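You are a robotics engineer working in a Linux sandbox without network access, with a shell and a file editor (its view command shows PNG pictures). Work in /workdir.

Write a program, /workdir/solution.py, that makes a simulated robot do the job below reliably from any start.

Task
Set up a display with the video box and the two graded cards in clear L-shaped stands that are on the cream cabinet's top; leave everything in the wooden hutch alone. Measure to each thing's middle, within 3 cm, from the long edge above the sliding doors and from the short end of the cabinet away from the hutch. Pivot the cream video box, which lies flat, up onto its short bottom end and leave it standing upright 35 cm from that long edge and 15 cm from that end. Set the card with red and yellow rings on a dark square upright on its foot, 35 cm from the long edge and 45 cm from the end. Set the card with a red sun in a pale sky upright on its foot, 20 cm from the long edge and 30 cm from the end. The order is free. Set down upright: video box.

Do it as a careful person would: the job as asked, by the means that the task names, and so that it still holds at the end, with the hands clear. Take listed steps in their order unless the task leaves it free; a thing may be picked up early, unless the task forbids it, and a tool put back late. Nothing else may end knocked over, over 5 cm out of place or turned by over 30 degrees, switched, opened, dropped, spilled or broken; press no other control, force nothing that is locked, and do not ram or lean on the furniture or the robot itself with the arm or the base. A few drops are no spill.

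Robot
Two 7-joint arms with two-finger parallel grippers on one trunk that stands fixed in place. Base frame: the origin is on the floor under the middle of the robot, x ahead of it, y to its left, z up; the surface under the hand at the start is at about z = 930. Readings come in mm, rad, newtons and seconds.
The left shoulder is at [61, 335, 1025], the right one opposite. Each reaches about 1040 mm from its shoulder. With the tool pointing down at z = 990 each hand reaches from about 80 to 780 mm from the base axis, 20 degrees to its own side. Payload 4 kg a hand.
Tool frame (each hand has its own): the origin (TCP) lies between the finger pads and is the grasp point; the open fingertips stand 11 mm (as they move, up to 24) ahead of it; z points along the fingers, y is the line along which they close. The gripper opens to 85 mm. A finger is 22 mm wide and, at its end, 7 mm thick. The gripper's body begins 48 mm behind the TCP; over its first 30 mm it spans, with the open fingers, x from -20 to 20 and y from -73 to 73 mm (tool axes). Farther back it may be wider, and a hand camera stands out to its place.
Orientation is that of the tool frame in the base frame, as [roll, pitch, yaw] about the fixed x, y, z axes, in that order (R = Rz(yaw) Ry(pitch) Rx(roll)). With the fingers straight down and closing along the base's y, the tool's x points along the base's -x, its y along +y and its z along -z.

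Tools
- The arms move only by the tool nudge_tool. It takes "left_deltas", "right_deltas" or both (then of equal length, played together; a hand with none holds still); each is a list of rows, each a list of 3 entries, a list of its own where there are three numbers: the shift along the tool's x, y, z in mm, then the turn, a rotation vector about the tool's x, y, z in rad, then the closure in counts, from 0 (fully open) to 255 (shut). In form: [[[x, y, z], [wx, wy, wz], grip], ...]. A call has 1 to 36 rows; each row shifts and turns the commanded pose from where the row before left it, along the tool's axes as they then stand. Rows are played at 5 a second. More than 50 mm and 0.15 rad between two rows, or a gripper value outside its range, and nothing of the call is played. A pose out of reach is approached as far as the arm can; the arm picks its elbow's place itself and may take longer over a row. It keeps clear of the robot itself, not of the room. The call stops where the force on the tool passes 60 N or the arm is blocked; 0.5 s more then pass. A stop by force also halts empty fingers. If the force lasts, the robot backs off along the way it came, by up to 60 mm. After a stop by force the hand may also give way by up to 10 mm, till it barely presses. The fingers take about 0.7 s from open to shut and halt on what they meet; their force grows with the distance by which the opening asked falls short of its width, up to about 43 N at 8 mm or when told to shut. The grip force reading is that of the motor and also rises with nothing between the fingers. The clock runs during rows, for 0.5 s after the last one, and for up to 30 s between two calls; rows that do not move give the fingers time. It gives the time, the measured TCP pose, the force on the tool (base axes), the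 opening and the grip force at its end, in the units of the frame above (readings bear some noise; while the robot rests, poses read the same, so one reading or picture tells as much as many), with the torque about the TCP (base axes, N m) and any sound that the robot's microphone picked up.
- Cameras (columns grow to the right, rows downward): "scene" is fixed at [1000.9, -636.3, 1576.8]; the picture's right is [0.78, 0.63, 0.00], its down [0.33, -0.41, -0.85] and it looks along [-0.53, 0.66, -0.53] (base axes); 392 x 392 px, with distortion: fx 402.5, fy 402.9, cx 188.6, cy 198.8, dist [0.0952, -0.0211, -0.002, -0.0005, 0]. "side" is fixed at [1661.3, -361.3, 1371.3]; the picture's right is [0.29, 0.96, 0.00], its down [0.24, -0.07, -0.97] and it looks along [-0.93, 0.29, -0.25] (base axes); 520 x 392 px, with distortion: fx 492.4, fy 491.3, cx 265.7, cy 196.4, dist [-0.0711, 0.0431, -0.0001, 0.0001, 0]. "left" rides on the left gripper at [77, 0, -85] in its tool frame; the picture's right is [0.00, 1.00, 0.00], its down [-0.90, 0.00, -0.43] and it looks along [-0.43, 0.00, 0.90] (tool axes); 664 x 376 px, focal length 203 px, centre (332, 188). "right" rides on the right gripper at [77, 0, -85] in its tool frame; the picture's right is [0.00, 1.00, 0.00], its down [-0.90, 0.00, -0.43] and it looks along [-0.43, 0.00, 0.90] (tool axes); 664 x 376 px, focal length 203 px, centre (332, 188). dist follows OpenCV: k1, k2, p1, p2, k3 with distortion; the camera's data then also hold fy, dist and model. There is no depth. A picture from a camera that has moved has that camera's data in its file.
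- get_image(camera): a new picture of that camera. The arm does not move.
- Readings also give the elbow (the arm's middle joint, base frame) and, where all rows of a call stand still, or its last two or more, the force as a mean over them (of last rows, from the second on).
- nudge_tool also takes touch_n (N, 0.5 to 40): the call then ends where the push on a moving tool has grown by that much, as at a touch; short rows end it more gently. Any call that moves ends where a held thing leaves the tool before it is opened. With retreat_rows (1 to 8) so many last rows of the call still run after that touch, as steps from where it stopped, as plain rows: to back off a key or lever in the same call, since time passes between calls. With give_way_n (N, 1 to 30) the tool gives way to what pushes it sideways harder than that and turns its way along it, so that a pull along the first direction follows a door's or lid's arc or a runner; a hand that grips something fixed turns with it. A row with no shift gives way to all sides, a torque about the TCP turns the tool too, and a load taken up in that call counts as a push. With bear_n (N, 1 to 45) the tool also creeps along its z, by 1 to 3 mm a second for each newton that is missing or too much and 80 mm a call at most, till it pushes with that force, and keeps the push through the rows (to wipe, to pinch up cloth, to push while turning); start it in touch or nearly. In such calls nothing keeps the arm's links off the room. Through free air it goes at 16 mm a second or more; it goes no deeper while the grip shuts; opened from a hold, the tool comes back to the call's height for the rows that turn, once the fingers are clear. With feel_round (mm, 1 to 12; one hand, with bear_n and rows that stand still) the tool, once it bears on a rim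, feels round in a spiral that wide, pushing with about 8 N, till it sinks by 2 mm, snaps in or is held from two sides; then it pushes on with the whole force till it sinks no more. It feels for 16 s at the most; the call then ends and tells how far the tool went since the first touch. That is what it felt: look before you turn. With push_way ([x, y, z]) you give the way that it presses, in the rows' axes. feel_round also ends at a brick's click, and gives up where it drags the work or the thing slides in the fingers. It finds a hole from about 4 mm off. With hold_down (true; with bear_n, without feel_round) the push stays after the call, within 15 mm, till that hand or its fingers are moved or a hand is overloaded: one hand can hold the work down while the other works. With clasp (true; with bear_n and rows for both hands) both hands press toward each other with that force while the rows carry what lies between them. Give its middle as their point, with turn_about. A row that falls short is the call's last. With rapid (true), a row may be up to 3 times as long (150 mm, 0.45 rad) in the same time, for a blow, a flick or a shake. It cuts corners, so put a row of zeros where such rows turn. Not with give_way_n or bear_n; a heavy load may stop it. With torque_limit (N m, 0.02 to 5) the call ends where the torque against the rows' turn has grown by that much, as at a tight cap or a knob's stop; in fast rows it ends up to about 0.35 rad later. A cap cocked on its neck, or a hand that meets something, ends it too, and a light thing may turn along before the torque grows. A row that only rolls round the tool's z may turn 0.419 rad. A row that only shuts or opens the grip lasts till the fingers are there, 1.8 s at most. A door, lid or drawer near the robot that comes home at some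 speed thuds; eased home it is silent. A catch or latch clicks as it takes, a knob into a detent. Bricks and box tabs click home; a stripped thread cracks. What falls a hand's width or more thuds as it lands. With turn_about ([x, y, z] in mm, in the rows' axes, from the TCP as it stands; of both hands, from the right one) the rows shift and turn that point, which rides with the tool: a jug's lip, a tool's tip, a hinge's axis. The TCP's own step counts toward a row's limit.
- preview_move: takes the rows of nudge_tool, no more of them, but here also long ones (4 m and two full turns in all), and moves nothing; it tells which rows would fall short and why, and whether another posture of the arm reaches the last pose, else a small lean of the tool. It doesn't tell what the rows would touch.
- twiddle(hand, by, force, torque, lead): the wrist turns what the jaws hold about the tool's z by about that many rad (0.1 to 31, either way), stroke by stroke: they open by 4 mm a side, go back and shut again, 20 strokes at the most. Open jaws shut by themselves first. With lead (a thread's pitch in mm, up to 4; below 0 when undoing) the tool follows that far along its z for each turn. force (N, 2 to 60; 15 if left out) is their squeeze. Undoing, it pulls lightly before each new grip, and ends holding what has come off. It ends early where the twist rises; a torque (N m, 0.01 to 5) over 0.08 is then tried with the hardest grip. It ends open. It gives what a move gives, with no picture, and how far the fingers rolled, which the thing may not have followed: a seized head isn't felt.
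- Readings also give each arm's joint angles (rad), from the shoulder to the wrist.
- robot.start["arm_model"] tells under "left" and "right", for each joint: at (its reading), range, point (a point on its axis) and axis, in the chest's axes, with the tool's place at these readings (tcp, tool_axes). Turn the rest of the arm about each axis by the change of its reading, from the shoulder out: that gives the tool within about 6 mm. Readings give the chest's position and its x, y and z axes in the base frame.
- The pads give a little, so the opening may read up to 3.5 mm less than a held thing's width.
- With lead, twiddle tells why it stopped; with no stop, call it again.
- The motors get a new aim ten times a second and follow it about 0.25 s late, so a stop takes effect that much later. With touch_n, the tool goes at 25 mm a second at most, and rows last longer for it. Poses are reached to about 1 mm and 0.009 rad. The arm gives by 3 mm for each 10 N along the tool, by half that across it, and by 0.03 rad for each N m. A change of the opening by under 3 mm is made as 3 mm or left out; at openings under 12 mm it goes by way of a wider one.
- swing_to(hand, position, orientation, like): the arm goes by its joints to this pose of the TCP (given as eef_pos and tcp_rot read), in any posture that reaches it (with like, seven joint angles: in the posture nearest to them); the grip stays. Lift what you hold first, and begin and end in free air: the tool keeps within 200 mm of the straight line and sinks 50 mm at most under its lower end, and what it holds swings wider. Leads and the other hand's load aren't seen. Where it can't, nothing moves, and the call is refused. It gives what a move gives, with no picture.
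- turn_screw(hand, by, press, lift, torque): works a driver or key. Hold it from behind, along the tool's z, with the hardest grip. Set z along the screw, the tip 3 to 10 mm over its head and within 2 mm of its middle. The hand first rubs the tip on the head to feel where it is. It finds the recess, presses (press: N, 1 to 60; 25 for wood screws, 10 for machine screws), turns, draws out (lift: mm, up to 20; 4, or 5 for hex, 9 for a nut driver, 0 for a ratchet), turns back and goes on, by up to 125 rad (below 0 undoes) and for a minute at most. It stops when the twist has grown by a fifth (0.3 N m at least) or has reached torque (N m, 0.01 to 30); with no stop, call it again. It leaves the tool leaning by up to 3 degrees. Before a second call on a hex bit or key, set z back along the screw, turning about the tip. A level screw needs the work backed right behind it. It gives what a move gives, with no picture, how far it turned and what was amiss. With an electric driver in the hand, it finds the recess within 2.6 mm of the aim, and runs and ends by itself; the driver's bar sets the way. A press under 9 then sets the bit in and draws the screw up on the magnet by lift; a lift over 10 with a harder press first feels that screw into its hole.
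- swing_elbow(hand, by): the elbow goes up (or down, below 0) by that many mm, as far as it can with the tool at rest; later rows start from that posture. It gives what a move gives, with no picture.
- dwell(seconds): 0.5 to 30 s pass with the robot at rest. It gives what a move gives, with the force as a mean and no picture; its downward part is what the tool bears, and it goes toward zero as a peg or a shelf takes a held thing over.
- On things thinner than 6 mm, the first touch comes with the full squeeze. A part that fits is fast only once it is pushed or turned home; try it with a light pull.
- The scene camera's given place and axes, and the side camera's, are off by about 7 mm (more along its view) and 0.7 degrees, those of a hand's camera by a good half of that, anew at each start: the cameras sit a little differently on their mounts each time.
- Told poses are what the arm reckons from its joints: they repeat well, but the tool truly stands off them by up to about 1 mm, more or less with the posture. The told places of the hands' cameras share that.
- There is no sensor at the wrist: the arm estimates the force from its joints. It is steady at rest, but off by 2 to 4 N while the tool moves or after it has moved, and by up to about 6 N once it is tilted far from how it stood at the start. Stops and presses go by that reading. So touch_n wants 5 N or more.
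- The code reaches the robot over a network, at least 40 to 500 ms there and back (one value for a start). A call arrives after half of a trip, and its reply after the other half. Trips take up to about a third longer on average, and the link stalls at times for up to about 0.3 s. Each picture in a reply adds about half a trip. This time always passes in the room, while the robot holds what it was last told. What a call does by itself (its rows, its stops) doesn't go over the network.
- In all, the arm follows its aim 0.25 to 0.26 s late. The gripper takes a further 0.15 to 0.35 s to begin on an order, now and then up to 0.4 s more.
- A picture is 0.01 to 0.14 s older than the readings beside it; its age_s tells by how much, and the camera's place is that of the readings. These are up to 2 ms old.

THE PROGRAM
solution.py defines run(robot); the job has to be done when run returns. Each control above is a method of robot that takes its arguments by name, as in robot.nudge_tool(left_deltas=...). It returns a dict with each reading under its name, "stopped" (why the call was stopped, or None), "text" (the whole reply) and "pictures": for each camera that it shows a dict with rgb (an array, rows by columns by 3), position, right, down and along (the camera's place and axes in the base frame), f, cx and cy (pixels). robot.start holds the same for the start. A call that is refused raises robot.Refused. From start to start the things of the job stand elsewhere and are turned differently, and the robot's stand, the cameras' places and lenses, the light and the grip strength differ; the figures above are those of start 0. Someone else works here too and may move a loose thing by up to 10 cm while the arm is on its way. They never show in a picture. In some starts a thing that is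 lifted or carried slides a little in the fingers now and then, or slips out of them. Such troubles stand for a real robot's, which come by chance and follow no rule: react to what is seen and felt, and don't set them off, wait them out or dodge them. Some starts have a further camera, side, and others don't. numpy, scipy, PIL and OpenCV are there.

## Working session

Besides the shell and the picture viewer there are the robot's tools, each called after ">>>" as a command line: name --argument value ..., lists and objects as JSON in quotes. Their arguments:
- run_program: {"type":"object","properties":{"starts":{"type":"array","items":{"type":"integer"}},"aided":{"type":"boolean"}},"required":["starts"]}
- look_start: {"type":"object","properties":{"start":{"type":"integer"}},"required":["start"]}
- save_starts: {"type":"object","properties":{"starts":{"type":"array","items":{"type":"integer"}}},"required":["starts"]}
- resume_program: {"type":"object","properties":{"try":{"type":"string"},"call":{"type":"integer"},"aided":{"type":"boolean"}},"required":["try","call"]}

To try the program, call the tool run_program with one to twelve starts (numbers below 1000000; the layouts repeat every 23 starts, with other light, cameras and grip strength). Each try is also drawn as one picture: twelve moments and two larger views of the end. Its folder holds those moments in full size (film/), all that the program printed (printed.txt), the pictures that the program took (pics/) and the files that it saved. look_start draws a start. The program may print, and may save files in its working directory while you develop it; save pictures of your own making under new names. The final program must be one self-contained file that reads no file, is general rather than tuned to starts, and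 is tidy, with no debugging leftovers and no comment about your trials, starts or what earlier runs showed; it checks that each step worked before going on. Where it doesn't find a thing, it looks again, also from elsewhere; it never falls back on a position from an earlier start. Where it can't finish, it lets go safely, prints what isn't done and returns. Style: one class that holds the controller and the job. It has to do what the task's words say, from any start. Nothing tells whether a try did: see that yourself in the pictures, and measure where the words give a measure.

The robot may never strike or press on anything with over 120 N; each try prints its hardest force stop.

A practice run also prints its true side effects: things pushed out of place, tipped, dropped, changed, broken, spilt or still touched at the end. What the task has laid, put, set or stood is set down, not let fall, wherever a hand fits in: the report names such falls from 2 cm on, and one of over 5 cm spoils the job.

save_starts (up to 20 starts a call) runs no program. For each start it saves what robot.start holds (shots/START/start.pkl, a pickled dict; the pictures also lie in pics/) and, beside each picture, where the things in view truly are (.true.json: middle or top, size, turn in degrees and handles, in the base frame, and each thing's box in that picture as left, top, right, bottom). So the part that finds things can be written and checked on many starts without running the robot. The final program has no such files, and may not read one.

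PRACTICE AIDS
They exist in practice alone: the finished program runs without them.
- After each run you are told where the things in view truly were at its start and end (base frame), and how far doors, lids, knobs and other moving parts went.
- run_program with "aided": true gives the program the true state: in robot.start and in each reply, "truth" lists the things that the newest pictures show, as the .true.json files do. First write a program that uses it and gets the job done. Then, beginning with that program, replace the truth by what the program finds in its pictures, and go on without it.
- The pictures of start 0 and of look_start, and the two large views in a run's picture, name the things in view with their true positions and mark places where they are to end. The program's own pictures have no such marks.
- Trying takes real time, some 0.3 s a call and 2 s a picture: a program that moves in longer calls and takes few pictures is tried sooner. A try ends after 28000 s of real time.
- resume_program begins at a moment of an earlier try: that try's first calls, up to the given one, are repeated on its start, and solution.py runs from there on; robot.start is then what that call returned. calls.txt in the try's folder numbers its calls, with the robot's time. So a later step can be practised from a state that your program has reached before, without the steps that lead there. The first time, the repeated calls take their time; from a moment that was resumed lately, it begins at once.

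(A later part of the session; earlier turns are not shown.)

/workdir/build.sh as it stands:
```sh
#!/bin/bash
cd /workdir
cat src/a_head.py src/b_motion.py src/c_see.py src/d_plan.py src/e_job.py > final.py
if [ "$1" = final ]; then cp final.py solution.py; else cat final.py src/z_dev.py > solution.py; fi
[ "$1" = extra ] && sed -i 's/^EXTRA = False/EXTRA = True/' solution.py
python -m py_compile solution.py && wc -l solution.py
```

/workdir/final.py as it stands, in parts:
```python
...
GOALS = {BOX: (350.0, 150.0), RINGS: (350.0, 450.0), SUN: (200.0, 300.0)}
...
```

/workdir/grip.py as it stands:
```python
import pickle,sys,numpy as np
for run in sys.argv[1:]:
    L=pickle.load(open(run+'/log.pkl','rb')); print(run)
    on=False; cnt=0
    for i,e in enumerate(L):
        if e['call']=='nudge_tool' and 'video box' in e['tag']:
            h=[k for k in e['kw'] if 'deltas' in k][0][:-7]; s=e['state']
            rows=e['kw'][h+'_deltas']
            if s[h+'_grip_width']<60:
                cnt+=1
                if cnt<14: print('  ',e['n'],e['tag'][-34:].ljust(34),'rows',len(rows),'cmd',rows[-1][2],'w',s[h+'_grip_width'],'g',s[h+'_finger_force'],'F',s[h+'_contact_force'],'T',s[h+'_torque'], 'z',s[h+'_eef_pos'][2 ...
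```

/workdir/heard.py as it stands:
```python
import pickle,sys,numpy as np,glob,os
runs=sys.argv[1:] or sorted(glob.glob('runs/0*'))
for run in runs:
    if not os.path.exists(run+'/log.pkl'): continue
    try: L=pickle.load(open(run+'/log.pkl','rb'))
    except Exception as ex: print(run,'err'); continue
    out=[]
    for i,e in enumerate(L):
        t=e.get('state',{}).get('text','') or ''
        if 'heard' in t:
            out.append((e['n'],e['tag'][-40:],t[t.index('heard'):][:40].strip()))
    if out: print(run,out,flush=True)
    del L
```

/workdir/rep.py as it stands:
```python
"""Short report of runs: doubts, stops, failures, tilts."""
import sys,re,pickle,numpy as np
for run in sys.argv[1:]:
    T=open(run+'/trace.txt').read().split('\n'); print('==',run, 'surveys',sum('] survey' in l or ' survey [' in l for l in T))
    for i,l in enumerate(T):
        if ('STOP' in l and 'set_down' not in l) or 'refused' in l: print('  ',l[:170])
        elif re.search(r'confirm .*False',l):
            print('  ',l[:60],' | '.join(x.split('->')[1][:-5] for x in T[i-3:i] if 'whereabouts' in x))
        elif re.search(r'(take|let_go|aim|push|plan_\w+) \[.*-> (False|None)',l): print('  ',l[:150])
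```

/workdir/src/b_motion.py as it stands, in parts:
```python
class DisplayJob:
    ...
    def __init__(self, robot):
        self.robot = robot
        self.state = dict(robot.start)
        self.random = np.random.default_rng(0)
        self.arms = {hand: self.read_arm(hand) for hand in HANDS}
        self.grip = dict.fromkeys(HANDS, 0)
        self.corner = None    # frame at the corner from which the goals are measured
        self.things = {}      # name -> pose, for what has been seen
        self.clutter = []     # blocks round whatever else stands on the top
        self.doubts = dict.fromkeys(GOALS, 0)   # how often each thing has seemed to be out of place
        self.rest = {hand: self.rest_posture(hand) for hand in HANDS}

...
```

>>> run_program --starts '[504,505,507,238,242,121]'

```text
start 504: the program crashed; ended at 63 s after 30 calls; force stops 0; side effects: none; picture: runs/023_start504/film.png
truly, at the start (base frame, mm): video box middle [360.0, -120.0, 943.0], turned -90.0 degrees; cream cabinet top top [575.0, -20.0, 930.0], turned -90.0 degrees; graded trading card middle [521.0, 91.0, 999.0], turned 33.0 degrees; graded trading card middle [721.0, 9.0, 999.0], turned -63.0 degrees; paperback book middle [438.0, 473.0, 1064.0], turned 0.0 degrees; paperback book middle [443.0, 496.0, 1064.0], turned 0.0 degrees; paperback book middle [442.0, 519.0, 1064.0], turned 0.0 degrees; paperback book middle [436.0, 543.0, 1064.0], turned 0.0 degrees; compact disc case middle [460.0, 550.0, 1280.0], turned -91.0 degrees; compact disc case middle [460.0, 550.0, 1291.0], turned -87.0 degrees; compact disc case middle [460.0, 550.0, 1301.0], turned -92.0 degrees
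truly, at the end (base frame, mm): video box middle [360.0, -120.0, 943.0], turned -90.0 degrees; cream cabinet top top [575.0, -20.0, 930.0], turned -90.0 degrees; graded trading card middle [521.0, 91.0, 999.0], turned 33.0 degrees; graded trading card middle [721.0, 9.0, 999.0], turned -63.0 degrees; trinket box middle [800.0, 359.0, 960.0], turned 0.0 degrees; paperback book middle [438.0, 473.0, 1064.0], turned 0.0 degrees; paperback book middle [443.0, 496.0, 1064.0], turned 0.0 degrees; compact disc case middle [460.0, 550.0, 1280.0], turned -91.0 degrees; compact disc case middle [460.0, 550.0, 1291.0], turned -87.0 degrees; compact disc case middle [460.0, 550.0, 1301.0], turned -92.0 degrees; paperback book middle [442.0, 519.0, 1064.0], turned 0.0 degrees; compact disc case middle [460.0, 550.0, 1311.0], turned -93.0 degrees; paperback book middle [436.0, 543.0, 1064.0], turned 0.0 degrees; paperback book middle [439.0, 568.0, 1064.0], turned 0.0 degrees; paperback book middle [437.0, 591.0, 1064.0], turned 0.0 degrees
Traceback (most recent call last):
  File "solution.py", line 1196, in run
    spy.job.work()
    ~~~~~~~~~~~~^^
  File "solution.py", line 1091, in work
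    if not self.missing() or not self.step():
                                 ~~~~~~~~~^^
  File "solution.py", line 1068, in step
    names = sorted((name for name in self.missing() if name in self.things),
  File "solution.py", line 1069, in <lambda>
    key=lambda name: (self.misses[name] > 2, name != BOX, -self.things[name][0, 3]))
                      ^^^^^^^^^^^
AttributeError: 'DisplayJob' object has no attribute 'misses'

start 505: the program crashed; ended at 85 s after 33 calls; force stops 0; side effects: none; picture: runs/023_start505/film.png
truly, at the start (base frame, mm): video box middle [360.0, -170.0, 943.0], turned -90.0 degrees; cream cabinet top top [575.0, -70.0, 930.0], turned -90.0 degrees; graded trading card middle [415.0, 75.0, 999.0], turned -44.0 degrees; graded trading card middle [621.0, -39.0, 999.0], turned 49.0 degrees; paperback book middle [438.0, 423.0, 1064.0], turned 0.0 degrees; paperback book middle [443.0, 446.0, 1064.0], turned 0.0 degrees; paperback book middle [442.0, 469.0, 1064.0], turned 0.0 degrees; compact disc case middle [460.0, 500.0, 1280.0], turned -91.0 degrees; compact disc case middle [460.0, 500.0, 1291.0], turned -87.0 degrees; paperback book middle [436.0, 493.0, 1064.0], turned 0.0 degrees; compact disc case middle [460.0, 500.0, 1301.0], turned -92.0 degrees; compact disc case middle [460.0, 500.0, 1311.0], turned -93.0 degrees; paperback book middle [439.0, 518.0, 1064.0], turned 0.0 degrees; paperback book middle [437.0, 541.0, 1064.0], turned 0.0 degrees; paperback book middle [440.0, 566.0, 1064.0], turned 0.0 degrees
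truly, at the end (base frame, mm): video box middle [360.0, -170.0, 943.0], turned -90.0 degrees; cream cabinet top top [575.0, -70.0, 930.0], turned -90.0 degrees; graded trading card middle [415.0, 75.0, 999.0], turned -44.0 degrees; graded trading card middle [621.0, -39.0, 999.0], turned 49.0 degrees; trinket box middle [800.0, 331.0, 960.0], turned 0.0 degrees; compact disc case middle [460.0, 500.0, 1280.0], turned -91.0 degrees; compact disc case middle [460.0, 500.0, 1291.0], turned -87.0 degrees; paperback book middle [442.0, 469.0, 1064.0], turned 0.0 degrees; compact disc case middle [460.0, 500.0, 1301.0], turned -92.0 degrees; compact disc case middle [460.0, 500.0, 1311.0], turned -93.0 degrees; paperback book middle [436.0, 493.0, 1064.0], turned 0.0 degrees; paperback book middle [439.0, 518.0, 1064.0], turned 0.0 degrees; paperback book middle [437.0, 541.0, 1064.0], turned 0.0 degrees
Traceback (most recent call last):
  File "solution.py", line 1196, in run
    spy.job.work()
    ~~~~~~~~~~~~^^
  File "solution.py", line 1091, in work
    if not self.missing() or not self.step():
                                 ~~~~~~~~~^^
  File "solution.py", line 1068, in step
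    names = sorted((name for name in self.missing() if name in self.things),
  File "solution.py", line 1069, in <lambda>
    key=lambda name: (self.misses[name] > 2, name != BOX, -self.things[name][0, 3]))
                      ^^^^^^^^^^^
AttributeError: 'DisplayJob' object has no attribute 'misses'

start 507: the program crashed; ended at 68 s after 34 calls; force stops 0; side effects: none; picture: runs/023_start507/film.png
truly, at the start (base frame, mm): video box middle [410.0, -120.0, 943.0], turned -90.0 degrees; cream cabinet top top [625.0, -20.0, 930.0], turned -90.0 degrees; graded trading card middle [405.0, 167.0, 999.0], turned 5.0 degrees; graded trading card middle [712.0, 26.0, 999.0], turned -124.0 degrees; paperback book middle [488.0, 473.0, 1064.0], turned 0.0 degrees; paperback book middle [493.0, 496.0, 1064.0], turned 0.0 degrees; paperback book middle [492.0, 519.0, 1064.0], turned 0.0 degrees; paperback book middle [486.0, 543.0, 1064.0], turned 0.0 degrees; paperback book middle [489.0, 568.0, 1064.0], turned 0.0 degrees; compact disc case middle [510.0, 550.0, 1280.0], turned -91.0 degrees; compact disc case middle [510.0, 550.0, 1291.0], turned -87.0 degrees; compact disc case middle [510.0, 550.0, 1301.0], turned -92.0 degrees; compact disc case middle [510.0, 550.0, 1311.0], turned -93.0 degrees; paperback book middle [487.0, 591.0, 1064.0], turned 0.0 degrees; paperback book middle [490.0, 616.0, 1064.0], turned 0.0 degrees; paperback book middle [492.0, 639.0, 1064.0], turned 0.0 degrees
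truly, at the end (base frame, mm): video box middle [410.0, -120.0, 943.0], turned -90.0 degrees; cream cabinet top top [625.0, -20.0, 930.0], turned -90.0 degrees; graded trading card middle [405.0, 167.0, 999.0], turned 5.0 degrees; graded trading card middle [712.0, 26.0, 999.0], turned -124.0 degrees; trinket box middle [850.0, 352.0, 960.0], turned 0.0 degrees; paperback book middle [488.0, 473.0, 1064.0], turned 0.0 degrees; paperback book middle [493.0, 496.0, 1064.0], turned 0.0 degrees; paperback book middle [492.0, 519.0, 1064.0], turned 0.0 degrees; compact disc case middle [510.0, 550.0, 1280.0], turned -91.0 degrees; compact disc case middle [510.0, 550.0, 1291.0], turned -87.0 degrees; compact disc case middle [510.0, 550.0, 1301.0], turned -92.0 degrees; compact disc case middle [510.0, 550.0, 1311.0], turned -93.0 degrees; paperback book middle [486.0, 543.0, 1064.0], turned 0.0 degrees; paperback book middle [489.0, 568.0, 1064.0], turned 0.0 degrees; paperback book middle [487.0, 591.0, 1064.0], turned 0.0 degrees; paperback book middle [490.0, 616.0, 1064.0], turned 0.0 degrees
Traceback (most recent call last):
  File "solution.py", line 1196, in run
    spy.job.work()
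    ~~~~~~~~~~~~^^
  File "solution.py", line 1091, in work
    if not self.missing() or not self.step():
                                 ~~~~~~~~~^^
  File "solution.py", line 1068, in step
    names = sorted((name for name in self.missing() if name in self.things),
  File "solution.py", line 1069, in <lambda>
    key=lambda name: (self.misses[name] > 2, name != BOX, -self.things[name][0, 3]))
                      ^^^^^^^^^^^
AttributeError: 'DisplayJob' object has no attribute 'misses'

start 238: the program crashed; ended at 64 s after 32 calls; force stops 0; side effects: none; picture: runs/023_start238/film.png
truly, at the start (base frame, mm): video box middle [410.0, -120.0, 943.0], turned -90.0 degrees; cream cabinet top top [625.0, -20.0, 930.0], turned -90.0 degrees; graded trading card middle [601.0, 141.0, 999.0], turned -162.0 degrees; graded trading card middle [845.0, -11.0, 999.0], turned 31.0 degrees; paperback book middle [488.0, 473.0, 1064.0], turned 0.0 degrees; paperback book middle [493.0, 496.0, 1064.0], turned 0.0 degrees; paperback book middle [492.0, 519.0, 1064.0], turned 0.0 degrees; paperback book middle [486.0, 543.0, 1064.0], turned 0.0 degrees
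truly, at the end (base frame, mm): video box middle [410.0, -120.0, 943.0], turned -90.0 degrees; cream cabinet top top [625.0, -20.0, 930.0], turned -90.0 degrees; graded trading card middle [601.0, 141.0, 999.0], turned -162.0 degrees; graded trading card middle [845.0, -11.0, 999.0], turned 31.0 degrees; trinket box middle [850.0, 370.0, 960.0], turned 0.0 degrees; paperback book middle [488.0, 473.0, 1064.0], turned 0.0 degrees; paperback book middle [493.0, 496.0, 1064.0], turned 0.0 degrees; paperback book middle [492.0, 519.0, 1064.0], turned 0.0 degrees; paperback book middle [486.0, 543.0, 1064.0], turned 0.0 degrees; paperback book middle [489.0, 568.0, 1064.0], turned 0.0 degrees; paperback book middle [487.0, 591.0, 1064.0], turned 0.0 degrees
Traceback (most recent call last):
  File "solution.py", line 1196, in run
    spy.job.work()
    ~~~~~~~~~~~~^^
  File "solution.py", line 1091, in work
    if not self.missing() or not self.step():
                                 ~~~~~~~~~^^
  File "solution.py", line 1068, in step
    names = sorted((name for name in self.missing() if name in self.things),
  File "solution.py", line 1069, in <lambda>
    key=lambda name: (self.misses[name] > 2, name != BOX, -self.things[name][0, 3]))
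                      ^^^^^^^^^^^
AttributeError: 'DisplayJob' object has no attribute 'misses'

start 242: the program crashed; ended at 77 s after 33 calls; force stops 0; side effects: none; picture: runs/023_start242/film.png
truly, at the start (base frame, mm): video box middle [360.0, -120.0, 943.0], turned -90.0 degrees; cream cabinet top top [575.0, -20.0, 930.0], turned -90.0 degrees; graded trading card middle [520.0, 190.0, 999.0], turned 7.0 degrees; graded trading card middle [713.0, 5.0, 999.0], turned -20.0 degrees; paperback book middle [438.0, 473.0, 1064.0], turned 0.0 degrees; paperback book middle [443.0, 496.0, 1064.0], turned 0.0 degrees; paperback book middle [442.0, 519.0, 1064.0], turned 0.0 degrees; paperback book middle [436.0, 543.0, 1064.0], turned 0.0 degrees
truly, at the end (base frame, mm): video box middle [360.0, -120.0, 943.0], turned -90.0 degrees; cream cabinet top top [575.0, -20.0, 930.0], turned -90.0 degrees; graded trading card middle [520.0, 190.0, 999.0], turned 7.0 degrees; graded trading card middle [713.0, 5.0, 999.0], turned -20.0 degrees; trinket box middle [800.0, 443.0, 960.0], turned 0.0 degrees; paperback book middle [438.0, 473.0, 1064.0], turned 0.0 degrees; paperback book middle [443.0, 496.0, 1064.0], turned 0.0 degrees; paperback book middle [442.0, 519.0, 1064.0], turned 0.0 degrees; paperback book middle [436.0, 543.0, 1064.0], turned 0.0 degrees; paperback book middle [439.0, 568.0, 1064.0], turned 0.0 degrees; paperback book middle [437.0, 591.0, 1064.0], turned 0.0 degrees
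Traceback (most recent call last):
  File "solution.py", line 1196, in run
    spy.job.work()
    ~~~~~~~~~~~~^^
  File "solution.py", line 1091, in work
    if not self.missing() or not self.step():
                                 ~~~~~~~~~^^
  File "solution.py", line 1068, in step
    names = sorted((name for name in self.missing() if name in self.things),
  File "solution.py", line 1069, in <lambda>
    key=lambda name: (self.misses[name] > 2, name != BOX, -self.things[name][0, 3]))
                      ^^^^^^^^^^^
AttributeError: 'DisplayJob' object has no attribute 'misses'

start 121: the program crashed; ended at 64 s after 32 calls; force stops 0; side effects: none; picture: runs/023_start121/film.png
truly, at the start (base frame, mm): video box middle [460.0, -70.0, 943.0], turned -90.0 degrees; cream cabinet top top [675.0, 30.0, 930.0], turned -90.0 degrees; graded trading card middle [619.0, 212.0, 999.0], turned -87.0 degrees; graded trading card middle [856.0, 265.0, 999.0], turned -72.0 degrees; paperback book middle [538.0, 523.0, 1064.0], turned 0.0 degrees; paperback book middle [543.0, 546.0, 1064.0], turned 0.0 degrees
truly, at the end (base frame, mm): video box middle [460.0, -70.0, 943.0], turned -90.0 degrees; cream cabinet top top [675.0, 30.0, 930.0], turned -90.0 degrees; graded trading card middle [619.0, 212.0, 999.0], turned -87.0 degrees; graded trading card middle [856.0, 265.0, 999.0], turned -72.0 degrees; paperback book middle [538.0, 523.0, 1064.0], turned 0.0 degrees; trinket box middle [900.0, 473.0, 960.0], turned 0.0 degrees; paperback book middle [543.0, 546.0, 1064.0], turned 0.0 degrees; paperback book middle [542.0, 569.0, 1064.0], turned 0.0 degrees; paperback book middle [536.0, 593.0, 1064.0], turned 0.0 degrees; compact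 disc case middle [560.0, 600.0, 1280.0], turned -91.0 degrees; compact disc case middle [560.0, 600.0, 1291.0], turned -87.0 degrees; compact disc case middle [560.0, 600.0, 1301.0], turned -92.0 degrees; compact disc case middle [560.0, 600.0, 1311.0], turned -93.0 degrees
Traceback (most recent call last):
  File "solution.py", line 1196, in run
    spy.job.work()
    ~~~~~~~~~~~~^^
  File "solution.py", line 1091, in work
    if not self.missing() or not self.step():
                                 ~~~~~~~~~^^
  File "solution.py", line 1068, in step
    names = sorted((name for name in self.missing() if name in self.things),
  File "solution.py", line 1069, in <lambda>
    key=lambda name: (self.misses[name] > 2, name != BOX, -self.things[name][0, 3]))
                      ^^^^^^^^^^^
AttributeError: 'DisplayJob' object has no attribute 'misses'
```

```bash
cd /workdir && grep -n "self.doubts = " src/*.py && python - <<'E'
p='src/b_motion.py'; s=open(p).read()
old='''seemed to be out of place
'''
assert s.count(old)==1
s=s.replace(old,old+'''        self.misses = dict.fromkeys(GOALS, 0)   # how often the fingers have failed to take it
''')
open(p,'w').write(s)
E
cat > attrs.py <<'E'
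import ast,builtins
t=ast.parse(open('/workdir/final.py').read())
d={n.name for n in ast.walk(t) if isinstance(n,ast.FunctionDef)}
A=[n for n in ast.walk(t) if isinstance(n,ast.Attribute) and isinstance(n.value,ast.Name) and n.value.id in('self','cls')]
d|={n.attr for n in A if isinstance(n.ctx,ast.Store)}
print('undefined attributes:',{n.attr for n in A}-d)
N=[n for n in ast.walk(t) if isinstance(n,ast.Name)]
g={n.id for n in N if isinstance(n.ctx,ast.Store)}|{n.name for n in ast.walk(t) if isinstance(n,(ast.FunctionDef,ast.ClassDef))}|{n.arg for n in ast.walk(t) if isinstance(n,ast.arg)}|set(dir(builtins))|{'cv2','np','Rotation'}
print('undefined names:',{n.id for n in N}-g)
E
echo 'python attrs.py' >> build.sh; ./build.sh; diff solution_clean_v1.py final.py
```

```text
src/b_motion.py:13:        self.doubts = dict.fromkeys(GOALS, 0)   # how often each thing has seemed to be out of place
1199 solution.py
undefined attributes: set()
undefined names: set()
174a175
>         self.misses = dict.fromkeys(GOALS, 0)   # how often the fingers have failed to take it
372a374,376
>     def squeeze(self, hand):
>         return self.state[hand + "_finger_force"]
> 
910c914
<         return thickness - 4.5 < self.width(hand) < thickness + 5 and self.state[hand + "_finger_force"] > 8
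---
>         return thickness - 4.5 < self.width(hand) < thickness + 5 and self.squeeze(hand) > 5
935c939,942
<         """Shut the fingers in stages, so that the thing lines up between them; back off if it is missed."""
---
>         """Shut the fingers in stages, so that the thing lines up between them; back off if it is missed.
> 
>         The box is a light carton: it is held gently, and only a weak grip is closed farther.
>         """
937c944,946
<         self.jaws(hand, *([45, 32, 17] if name == BOX else [45, 28, 18, 0]))
---
>         self.jaws(hand, *([45, 32, 22] if name == BOX else [45, 28, 18, 0]))
>         if name == BOX and self.squeeze(hand) < 13:
>             self.jaws(hand, 18.8)
939a949
>         self.misses[name] += 1
1055c1065,1068
<         """Do the next move that can be planned, far things first; False if there is none or it went wrong."""
---
>         """Do the next move that can be planned; False if there is none or it went wrong.
> 
>         The box comes first, then the farther card; what the fingers keep missing waits till last.
>         """
1057c1070
<                        key=lambda name: (name != BOX, -self.things[name][0, 3]))
---
>                        key=lambda name: (self.misses[name] > 2, name != BOX, -self.things[name][0, 3]))
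```

>>> run_program --starts '[504,505,507,238,242,121]'

```text
start 504: the program ran to its end; ended at 357 s after 143 calls; force stops 0; side effects: none; picture: runs/024_start504/film.png
truly, at the start (base frame, mm): video box middle [360.0, -120.0, 943.0], turned -90.0 degrees; cream cabinet top top [575.0, -20.0, 930.0], turned -90.0 degrees; graded trading card middle [521.0, 91.0, 999.0], turned 33.0 degrees; graded trading card middle [721.0, 9.0, 999.0], turned -63.0 degrees; paperback book middle [438.0, 473.0, 1064.0], turned 0.0 degrees; paperback book middle [443.0, 496.0, 1064.0], turned 0.0 degrees; paperback book middle [442.0, 519.0, 1064.0], turned 0.0 degrees; paperback book middle [436.0, 543.0, 1064.0], turned 0.0 degrees; compact disc case middle [460.0, 550.0, 1280.0], turned -91.0 degrees; compact disc case middle [460.0, 550.0, 1291.0], turned -87.0 degrees; compact disc case middle [460.0, 550.0, 1301.0], turned -92.0 degrees
truly, at the end (base frame, mm): video box middle [652.0, -148.0, 1025.0], turned -50.0 degrees; cream cabinet top top [575.0, -20.0, 930.0], turned -90.0 degrees; graded trading card middle [642.0, 151.0, 999.0], turned 31.0 degrees; graded trading card middle [501.0, 10.0, 999.0], turned -43.0 degrees; compact disc case middle [460.0, 550.0, 1301.0], turned -92.0 degrees; compact disc case middle [460.0, 550.0, 1291.0], turned -87.0 degrees; compact disc case middle [460.0, 550.0, 1311.0], turned -93.0 degrees; compact disc case middle [460.0, 550.0, 1280.0], turned -91.0 degrees; paperback book middle [438.0, 473.0, 1064.0], turned 0.0 degrees; paperback book middle [443.0, 496.0, 1064.0], turned 0.0 degrees; paperback book middle [442.0, 519.0, 1064.0], turned 0.0 degrees; paperback book middle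 [436.0, 543.0, 1064.0], turned 0.0 degrees; paperback book middle [439.0, 568.0, 1064.0], turned 0.0 degrees; paperback book middle [437.0, 591.0, 1064.0], turned 0.0 degrees

start 505: the program ran to its end; ended at 604 s after 209 calls; force stops 0; side effects: none; picture: runs/024_start505/film.png
truly, at the start (base frame, mm): video box middle [360.0, -170.0, 943.0], turned -90.0 degrees; cream cabinet top top [575.0, -70.0, 930.0], turned -90.0 degrees; graded trading card middle [415.0, 75.0, 999.0], turned -44.0 degrees; graded trading card middle [621.0, -39.0, 999.0], turned 49.0 degrees; paperback book middle [438.0, 423.0, 1064.0], turned 0.0 degrees; paperback book middle [443.0, 446.0, 1064.0], turned 0.0 degrees; paperback book middle [442.0, 469.0, 1064.0], turned 0.0 degrees; compact disc case middle [460.0, 500.0, 1280.0], turned -91.0 degrees; compact disc case middle [460.0, 500.0, 1291.0], turned -87.0 degrees; paperback book middle [436.0, 493.0, 1064.0], turned 0.0 degrees; compact disc case middle [460.0, 500.0, 1301.0], turned -92.0 degrees; compact disc case middle [460.0, 500.0, 1311.0], turned -93.0 degrees; paperback book middle [439.0, 518.0, 1064.0], turned 0.0 degrees; paperback book middle [437.0, 541.0, 1064.0], turned 0.0 degrees; paperback book middle [440.0, 566.0, 1064.0], turned 0.0 degrees
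truly, at the end (base frame, mm): video box middle [642.0, -189.0, 1025.0], turned -129.0 degrees; cream cabinet top top [575.0, -70.0, 930.0], turned -90.0 degrees; graded trading card middle [655.0, 99.0, 999.0], turned 35.0 degrees; graded trading card middle [498.0, -59.0, 999.0], turned 49.0 degrees; compact disc case middle [460.0, 500.0, 1301.0], turned -92.0 degrees; compact disc case middle [460.0, 500.0, 1291.0], turned -87.0 degrees; compact disc case middle [460.0, 500.0, 1311.0], turned -93.0 degrees; compact disc case middle [460.0, 500.0, 1280.0], turned -91.0 degrees; paperback book middle [442.0, 469.0, 1064.0], turned 0.0 degrees; paperback book middle [436.0, 493.0, 1064.0], turned 0.0 degrees; paperback book middle [439.0, 518.0, 1064.0], turned 0.0 degrees; paperback book middle [437.0, 541.0, 1064.0], turned 0.0 degrees; paperback book middle [440.0, 566.0, 1064.0], turned 0.0 degrees; paperback book middle [442.0, 589.0, 1064.0], turned 0.0 degrees

start 507: the program ran to its end; ended at 360 s after 150 calls; force stops 0; side effects: none; picture: runs/024_start507/film.png
truly, at the start (base frame, mm): video box middle [410.0, -120.0, 943.0], turned -90.0 degrees; cream cabinet top top [625.0, -20.0, 930.0], turned -90.0 degrees; graded trading card middle [405.0, 167.0, 999.0], turned 5.0 degrees; graded trading card middle [712.0, 26.0, 999.0], turned -124.0 degrees; paperback book middle [488.0, 473.0, 1064.0], turned 0.0 degrees; paperback book middle [493.0, 496.0, 1064.0], turned 0.0 degrees; paperback book middle [492.0, 519.0, 1064.0], turned 0.0 degrees; paperback book middle [486.0, 543.0, 1064.0], turned 0.0 degrees; paperback book middle [489.0, 568.0, 1064.0], turned 0.0 degrees; compact disc case middle [510.0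, 550.0, 1280.0], turned -91.0 degrees; compact disc case middle [510.0, 550.0, 1291.0], turned -87.0 degrees; compact disc case middle [510.0, 550.0, 1301.0], turned -92.0 degrees; compact disc case middle [510.0, 550.0, 1311.0], turned -93.0 degrees; paperback book middle [487.0, 591.0, 1064.0], turned 0.0 degrees; paperback book middle [490.0, 616.0, 1064.0], turned 0.0 degrees; paperback book middle [492.0, 639.0, 1064.0], turned 0.0 degrees
truly, at the end (base frame, mm): video box middle [692.0, -155.0, 1025.0], turned -29.0 degrees; cream cabinet top top [625.0, -20.0, 930.0], turned -90.0 degrees; graded trading card middle [700.0, 143.0, 999.0], turned 24.0 degrees; graded trading card middle [549.0, -4.0, 999.0], turned -124.0 degrees; compact disc case middle [510.0, 550.0, 1301.0], turned -92.0 degrees; compact disc case middle [510.0, 550.0, 1291.0], turned -87.0 degrees; compact disc case middle [510.0, 550.0, 1311.0], turned -93.0 degrees; compact disc case middle [510.0, 550.0, 1280.0], turned -91.0 degrees; paperback book middle [488.0, 473.0, 1064.0], turned 0.0 degrees; paperback book middle [493.0, 496.0, 1064.0], turned 0.0 degrees; paperback book middle [492.0, 519.0, 1064.0], turned 0.0 degrees; paperback book middle [486.0, 543.0, 1064.0], turned 0.0 degrees

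start 238: the program ran to its end; ended at 594 s after 236 calls; force stops 0; side effects: none; picture: runs/024_start238/film.png
truly, at the start (base frame, mm): video box middle [410.0, -120.0, 943.0], turned -90.0 degrees; cream cabinet top top [625.0, -20.0, 930.0], turned -90.0 degrees; graded trading card middle [601.0, 141.0, 999.0], turned -162.0 degrees; graded trading card middle [845.0, -11.0, 999.0], turned 31.0 degrees; paperback book middle [488.0, 473.0, 1064.0], turned 0.0 degrees; paperback book middle [493.0, 496.0, 1064.0], turned 0.0 degrees; paperback book middle [492.0, 519.0, 1064.0], turned 0.0 degrees; paperback book middle [486.0, 543.0, 1064.0], turned 0.0 degrees
truly, at the end (base frame, mm): video box middle [706.0, -145.0, 1025.0], turned -127.0 degrees; cream cabinet top top [625.0, -20.0, 930.0], turned -90.0 degrees; graded trading card middle [705.0, 155.0, 999.0], turned -162.0 degrees; graded trading card middle [556.0, 6.0, 999.0], turned 4.0 degrees; compact disc case middle [510.0, 550.0, 1301.0], turned -92.0 degrees; compact disc case middle [510.0, 550.0, 1291.0], turned -87.0 degrees; paperback book middle [488.0, 473.0, 1064.0], turned 0.0 degrees; paperback book middle [493.0, 496.0, 1064.0], turned 0.0 degrees; paperback book middle [492.0, 519.0, 1064.0], turned 0.0 degrees; paperback book middle [486.0, 543.0, 1064.0], turned 0.0 degrees; paperback book middle [489.0, 568.0, 1064.0], turned 0.0 degrees

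start 242: the program ran to its end; ended at 486 s after 180 calls; force stops 0; side effects: none; picture: runs/024_start242/film.png
truly, at the start (base frame, mm): video box middle [360.0, -120.0, 943.0], turned -90.0 degrees; cream cabinet top top [575.0, -20.0, 930.0], turned -90.0 degrees; graded trading card middle [520.0, 190.0, 999.0], turned 7.0 degrees; graded trading card middle [713.0, 5.0, 999.0], turned -20.0 degrees; paperback book middle [438.0, 473.0, 1064.0], turned 0.0 degrees; paperback book middle [443.0, 496.0, 1064.0], turned 0.0 degrees; paperback book middle [442.0, 519.0, 1064.0], turned 0.0 degrees; paperback book middle [436.0, 543.0, 1064.0], turned 0.0 degrees
truly, at the end (base frame, mm): video box middle [653.0, -144.0, 1025.0], turned -49.0 degrees; cream cabinet top top [575.0, -20.0, 930.0], turned -90.0 degrees; graded trading card middle [651.0, 156.0, 999.0], turned 8.0 degrees; graded trading card middle [501.0, 7.0, 999.0], turned -20.0 degrees; paperback book middle [438.0, 473.0, 1064.0], turned 0.0 degrees; paperback book middle [443.0, 496.0, 1064.0], turned 0.0 degrees; paperback book middle [442.0, 519.0, 1064.0], turned 0.0 degrees; paperback book middle [436.0, 543.0, 1064.0], turned 0.0 degrees; paperback book middle [439.0, 568.0, 1064.0], turned 0.0 degrees; paperback book middle [437.0, 591.0, 1064.0], turned 0.0 degrees

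start 121: the program ran to its end; ended at 480 s after 193 calls; force stops 0; side effects: none; picture: runs/024_start121/film.png
truly, at the start (base frame, mm): video box middle [460.0, -70.0, 943.0], turned -90.0 degrees; cream cabinet top top [675.0, 30.0, 930.0], turned -90.0 degrees; graded trading card middle [619.0, 212.0, 999.0], turned -87.0 degrees; graded trading card middle [856.0, 265.0, 999.0], turned -72.0 degrees; paperback book middle [538.0, 523.0, 1064.0], turned 0.0 degrees; paperback book middle [543.0, 546.0, 1064.0], turned 0.0 degrees
truly, at the end (base frame, mm): video box middle [752.0, -98.0, 1025.0], turned -11.0 degrees; cream cabinet top top [675.0, 30.0, 930.0], turned -90.0 degrees; graded trading card middle [742.0, 204.0, 999.0], turned -142.0 degrees; graded trading card middle [598.0, 55.0, 999.0], turned -145.0 degrees; paperback book middle [538.0, 523.0, 1064.0], turned 0.0 degrees
```

```bash
cd /workdir && python grip.py runs/024_start* | cut -c1-150; python heard.py runs/024_*; python rep.py runs/024_* | cut -c1-200
```

```text
runs/024_start121
   51 /pivot:video box/take:video box    rows 4 cmd 189 w 25.7 g 12.1 F [0.5, 0.4, 1.5] T [-0.34, 0.33, 0.1] z 942.6 
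   52 /pivot:video box/take:video box    rows 2 cmd 199 w 25.2 g 22.3 F [0.3, -0.1, 1.6] T [-0.22, 0.47, 0.15] z 942.6 
   53 /pivot:video box                   rows 34 cmd 199 w 25.2 g 22.0 F [-3.5, -1.7, 2.9] T [-0.17, -0.22, 0.12] z 1105.6 
   54 /pivot:video box                   rows 16 cmd 199 w 25.2 g 21.5 F [-2.9, -1.2, 11.7] T [-0.26, 0.17, -0.08] z 1117.2 
   55 /pivot:video box/set_down:right    rows 8 cmd 199 w 25.2 g 21.3 F [0.1, -0.5, 1.0] T [-0.23, 0.05, 0.04] z 1117.2 
   56 /pivot:video box/set_down:right    rows 8 cmd 199 w 25.2 g 21.6 F [0.2, -0.3, 0.6] T [-0.02, 0.28, 0.15] z 1117.1 
   71 /carry:video box/take:video box    rows 4 cmd 189 w 27.2 g 21.3 F [-2.2, -0.3, -0.5] T [-0.06, -0.17, 0.2] z 1092.4 
   72 /carry:video box                   rows 34 cmd 189 w 27.2 g 21.5 F [-1.7, -2.3, -2.6] T [0.1, -0.13, 0.18] z 1106.3 
   73 /carry:video box/set_down:right    rows 7 cmd 189 w 27.2 g 21.0 F [0.2, -0.6, 1.6] T [-0.1, 0.12, 0.17] z 1092.5 
runs/024_start238
   85 /push:video box                    rows 2 cmd 106 w 50.0 g 0.2 F [-0.6, 0.9, 0.0] T [-0.27, 0.02, 0.09] z 1049.0 
   86 /push:video box                    rows 7 cmd 106 w 50.0 g 0.1 F [0.8, -0.3, 0.7] T [-0.1, 0.17, 0.19] z 988.6 
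   89 /push:video box                    rows 5 cmd 106 w 50.5 g 0.0 F [0.1, 0.3, -0.2] T [-0.11, -0.03, 0.08] z 959.5 
   92 /push:video box                    rows 14 cmd 106 w 50.5 g 0.4 F [-0.2, 0.2, -0.1] T [-0.02, -0.05, -0.04] z 959.0 
   93 /push:video box                    rows 9 cmd 106 w 50.5 g 0.1 F [-0.2, 0.1, 1.0] T [-0.03, -0.03, 0.05] z 1049.4 
   135 /pivot:video box/take:video box    rows 4 cmd 189 w 25.5 g 7.9 F [-0.8, -1.3, 0.6] T [0.18, 0.16, 0.1] z 942.8 
   136 /pivot:video box/take:video box    rows 2 cmd 199 w 25.5 g 15.9 F [-0.6, -1.6, 1.0] T [0.22, 0.11, 0.08] z 942.8 
   137 /pivot:video box                   rows 34 cmd 199 w 26.0 g 16.3 F [-0.5, -3.7, 3.5] T [0.33, -0.43, 0.0] z 1096.6 
   138 /pivot:video box                   rows 12 cmd 199 w 26.0 g 17.7 F [1.2, -3.0, 11.6] T [0.85, 0.25, -0.07] z 1108.8 
   139 /pivot:video box/set_down:left     rows 9 cmd 199 w 26.0 g 17.3 F [0.9, -0.9, -0.3] T [0.48, 0.09, -0.31] z 1108.2 
   140 /pivot:video box/set_down:left     rows 9 cmd 199 w 26.0 g 17.3 F [0.6, 0.9, -0.2] T [0.11, 0.1, -0.16] z 1108.5 
   162 /carry:video box/take:video box    rows 4 cmd 189 w 28.0 g 11.4 F [1.2, -0.5, 2.9] T [0.07, 0.07, 0.18] z 1092.9 
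   163 /carry:video box/take:video box    rows 2 cmd 199 w 28.0 g 19.5 F [1.5, 0.2, 3.5] T [-0.1, 0.04, 0.2] z 1093.0 
runs/024_start242
   87 /pivot:video box/take:video box    rows 4 cmd 189 w 25.5 g 10.7 F [1.4, -2.5, 1.8] T [-0.07, 0.37, 0.14] z 942.9 
   88 /pivot:video box/take:video box    rows 2 cmd 199 w 25.5 g 21.3 F [1.5, -2.6, 1.9] T [-0.06, 0.4, 0.16] z 942.8 
   89 /pivot:video box                   rows 34 cmd 199 w 25.5 g 15.6 F [1.0, -0.8, 2.3] T [0.34, 0.29, 0.05] z 1103.2 
   90 /pivot:video box                   rows 12 cmd 199 w 25.5 g 21.0 F [-1.1, -1.8, 6.2] T [0.25, 0.2, -0.29] z 1114.1 
   91 /pivot:video box/set_down:right    rows 7 cmd 199 w 25.5 g 21.7 F [1.7, -1.9, 1.4] T [0.05, 0.13, -0.04] z 1114.1 
   92 /pivot:video box/set_down:right    rows 7 cmd 199 w 25.5 g 21.1 F [0.3, -2.2, 1.7] T [0.17, 0.3, -0.05] z 1114.1 
   108 /carry:video box/take:video box    rows 4 cmd 189 w 28.0 g 16.3 F [0.0, -0.3, 1.5] T [0.18, -0.02, 0.19] z 1092.3 
   109 /carry:video box                   rows 34 cmd 189 w 28.0 g 16.2 F [-1.4, -1.9, -0.8] T [0.4, 0.0, 0.24] z 1106.4 
   110 /carry:video box/set_down:right    rows 7 cmd 189 w 28.0 g 16.5 F [1.6, -2.4, 3.6] T [0.4, 0.32, -0.02] z 1092.7 
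runs/024_start504
   47 /pivot:video box/take:video box    rows 4 cmd 189 w 25.5 g 20.0 F [0.9, 3.0, 1.8] T [-0.18, 0.16, -0.43] z 943.1 
   48 /pivot:video box                   rows 34 cmd 189 w 25.5 g 20.7 F [-2.9, 0.4, 3.6] T [-0.02, -0.13, -0.08] z 1104.5 
   49 /pivot:video box                   rows 12 cmd 189 w 25.5 g 20.0 F [-3.6, 0.8, 9.1] T [-0.68, 0.06, -0.36] z 1115.5 
   50 /pivot:video box/set_down:right    rows 7 cmd 189 w 25.5 g 20.2 F [-0.5, 1.5, 0.9] T [-0.35, -0.07, -0.22] z 1115.3 
   51 /pivot:video box/set_down:right    rows 7 cmd 189 w 25.5 g 20.1 F [-0.1, 1.5, 1.1] T [-0.24, -0.08, -0.27] z 1115.5 
   67 /carry:video box/take:video box    rows 4 cmd 189 w 26.9 g 23.2 F [-1.1, 1.1, 0.5] T [-0.35, -0.1, 0.08] z 1091.3 
   68 /carry:video box                   rows 34 cmd 189 w 26.5 g 22.9 F [-0.3, 1.3, -2.2] T [-0.38, 0.07, 0.05] z 1106.4 
   69 /carry:video box/set_down:right    rows 7 cmd 189 w 26.5 g 23.1 F [0.3, 1.2, -0.8] T [-0.22, 0.07, -0.03] z 1091.3 
runs/024_start505
   46 /pivot:video box/take:video box    rows 4 cmd 189 w 25.6 g 16.4 F [-1.1, 0.7, -0.8] T [-0.31, -0.11, 0.01] z 943.3 
   47 /pivot:video box                   rows 34 cmd 189 w 25.6 g 16.2 F [0.1, -2.3, 6.2] T [0.13, 0.08, -0.12] z 1100.1 
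   48 /pivot:video box                   rows 12 cmd 189 w 25.6 g 16.2 F [0.5, 3.0, 11.2] T [0.07, -0.43, 0.06] z 1111.6 
   49 /pivot:video box/set_down:left     rows 8 cmd 189 w 25.6 g 15.9 F [-0.9, 3.0, 3.2] T [0.09, -0.21, 0.13] z 1111.8 
   50 /pivot:video box/set_down:left     rows 8 cmd 189 w 25.6 g 16.1 F [-1.5, 2.5, 1.0] T [0.01, -0.19, 0.23] z 1112.4 
   69 /carry:video box/take:video box    rows 4 cmd 189 w 25.6 g 16.3 F [1.6, -0.7, 1.9] T [0.12, 0.12, -0.09] z 1092.7 
   70 /carry:video box                   rows 34 cmd 189 w 25.6 g 16.7 F [-0.5, 0.3, 0.8] T [0.07, 0.05, -0.16] z 1105.0 
   71 /carry:video box/set_down:right    rows 6 cmd 189 w 25.6 g 15.8 F [1.1, 0.2, 0.6] T [-0.01, 0.0, -0.2] z 1104.9 
   72 /carry:video box/set_down:right    rows 6 cmd 189 w 25.6 g 16.2 F [0.4, 1.6, 0.3] T [-0.21, -0.07, -0.17] z 1104.6 
runs/024_start507
   53 /pivot:video box/take:video box    rows 4 cmd 189 w 25.6 g 14.3 F [-2.9, -0.1, 3.9] T [0.19, 0.42, 0.18] z 943.0 
   54 /pivot:video box                   rows 34 cmd 189 w 26.8 g 17.6 F [-3.2, 0.1, 5.0] T [0.23, -0.31, 0.08] z 1105.2 
   55 /pivot:video box                   rows 16 cmd 189 w 25.6 g 15.2 F [-3.4, -2.2, 14.2] T [-0.02, -0.03, 0.14] z 1119.3 
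   56 /pivot:video box/set_down:right    rows 9 cmd 189 w 25.6 g 14.8 F [-0.9, 0.1, -0.4] T [0.15, 0.11, 0.14] z 1112.6 
   57 /pivot:video box/set_down:right    rows 6 cmd 189 w 25.6 g 14.0 F [-1.7, -0.5, 0.8] T [0.14, 0.06, 0.16] z 1112.6 
   77 /carry:video box/take:video box    rows 4 cmd 189 w 28.4 g 21.9 F [0.6, 0.6, 2.1] T [0.07, 0.22, -0.07] z 1091.9 
   78 /carry:video box                   rows 34 cmd 189 w 28.4 g 20.9 F [1.2, 0.8, -1.4] T [-0.05, 0.05, -0.22] z 1105.3 
   79 /carry:video box/set_down:left     rows 7 cmd 189 w 28.4 g 21.9 F [1.7, 1.5, 0.5] T [-0.14, 0.06, -0.08] z 1092.5 
== runs/024_start121 surveys 3
   [202s #84]   confirm ['sun card'] -> False (4s)  0.41 / 0.30 at [782. -82.] |  0.41 / 0.34 at [602. 201.] |  0.01 / 0.33 at [838. 334.]
== runs/024_start238 surveys 4
   [115s #43]   confirm ['video box'] -> False (4s)  0.14 / 0.39 at [ 428. -171.] |  0.42 / 0.32 at [581. 148.] |  0.38 / 0.29 at [824.  -3.]
   [181s #75] plan_pivot [] -> None (0s)
== runs/024_start242 surveys 3
      refused swing_to it found no way there; nothing moved
      refused swing_to it found no way there; nothing moved
      refused swing_to it found no way there; nothing moved
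      refused swing_to it found no way there; nothing moved
== runs/024_start504 surveys 2
   [182s #73] plan_carry ['sun card'] -> None (0s)
== runs/024_start505 surveys 3
   [288s #105]   confirm ['rings card'] -> False (6s)  0.44 / 0.30 at [ 672. -185.] |  0.02 / 0.40 at [454. 151.] |  0.25 / 0.17 at [470. -74.]
== runs/024_start507 surveys 2
```

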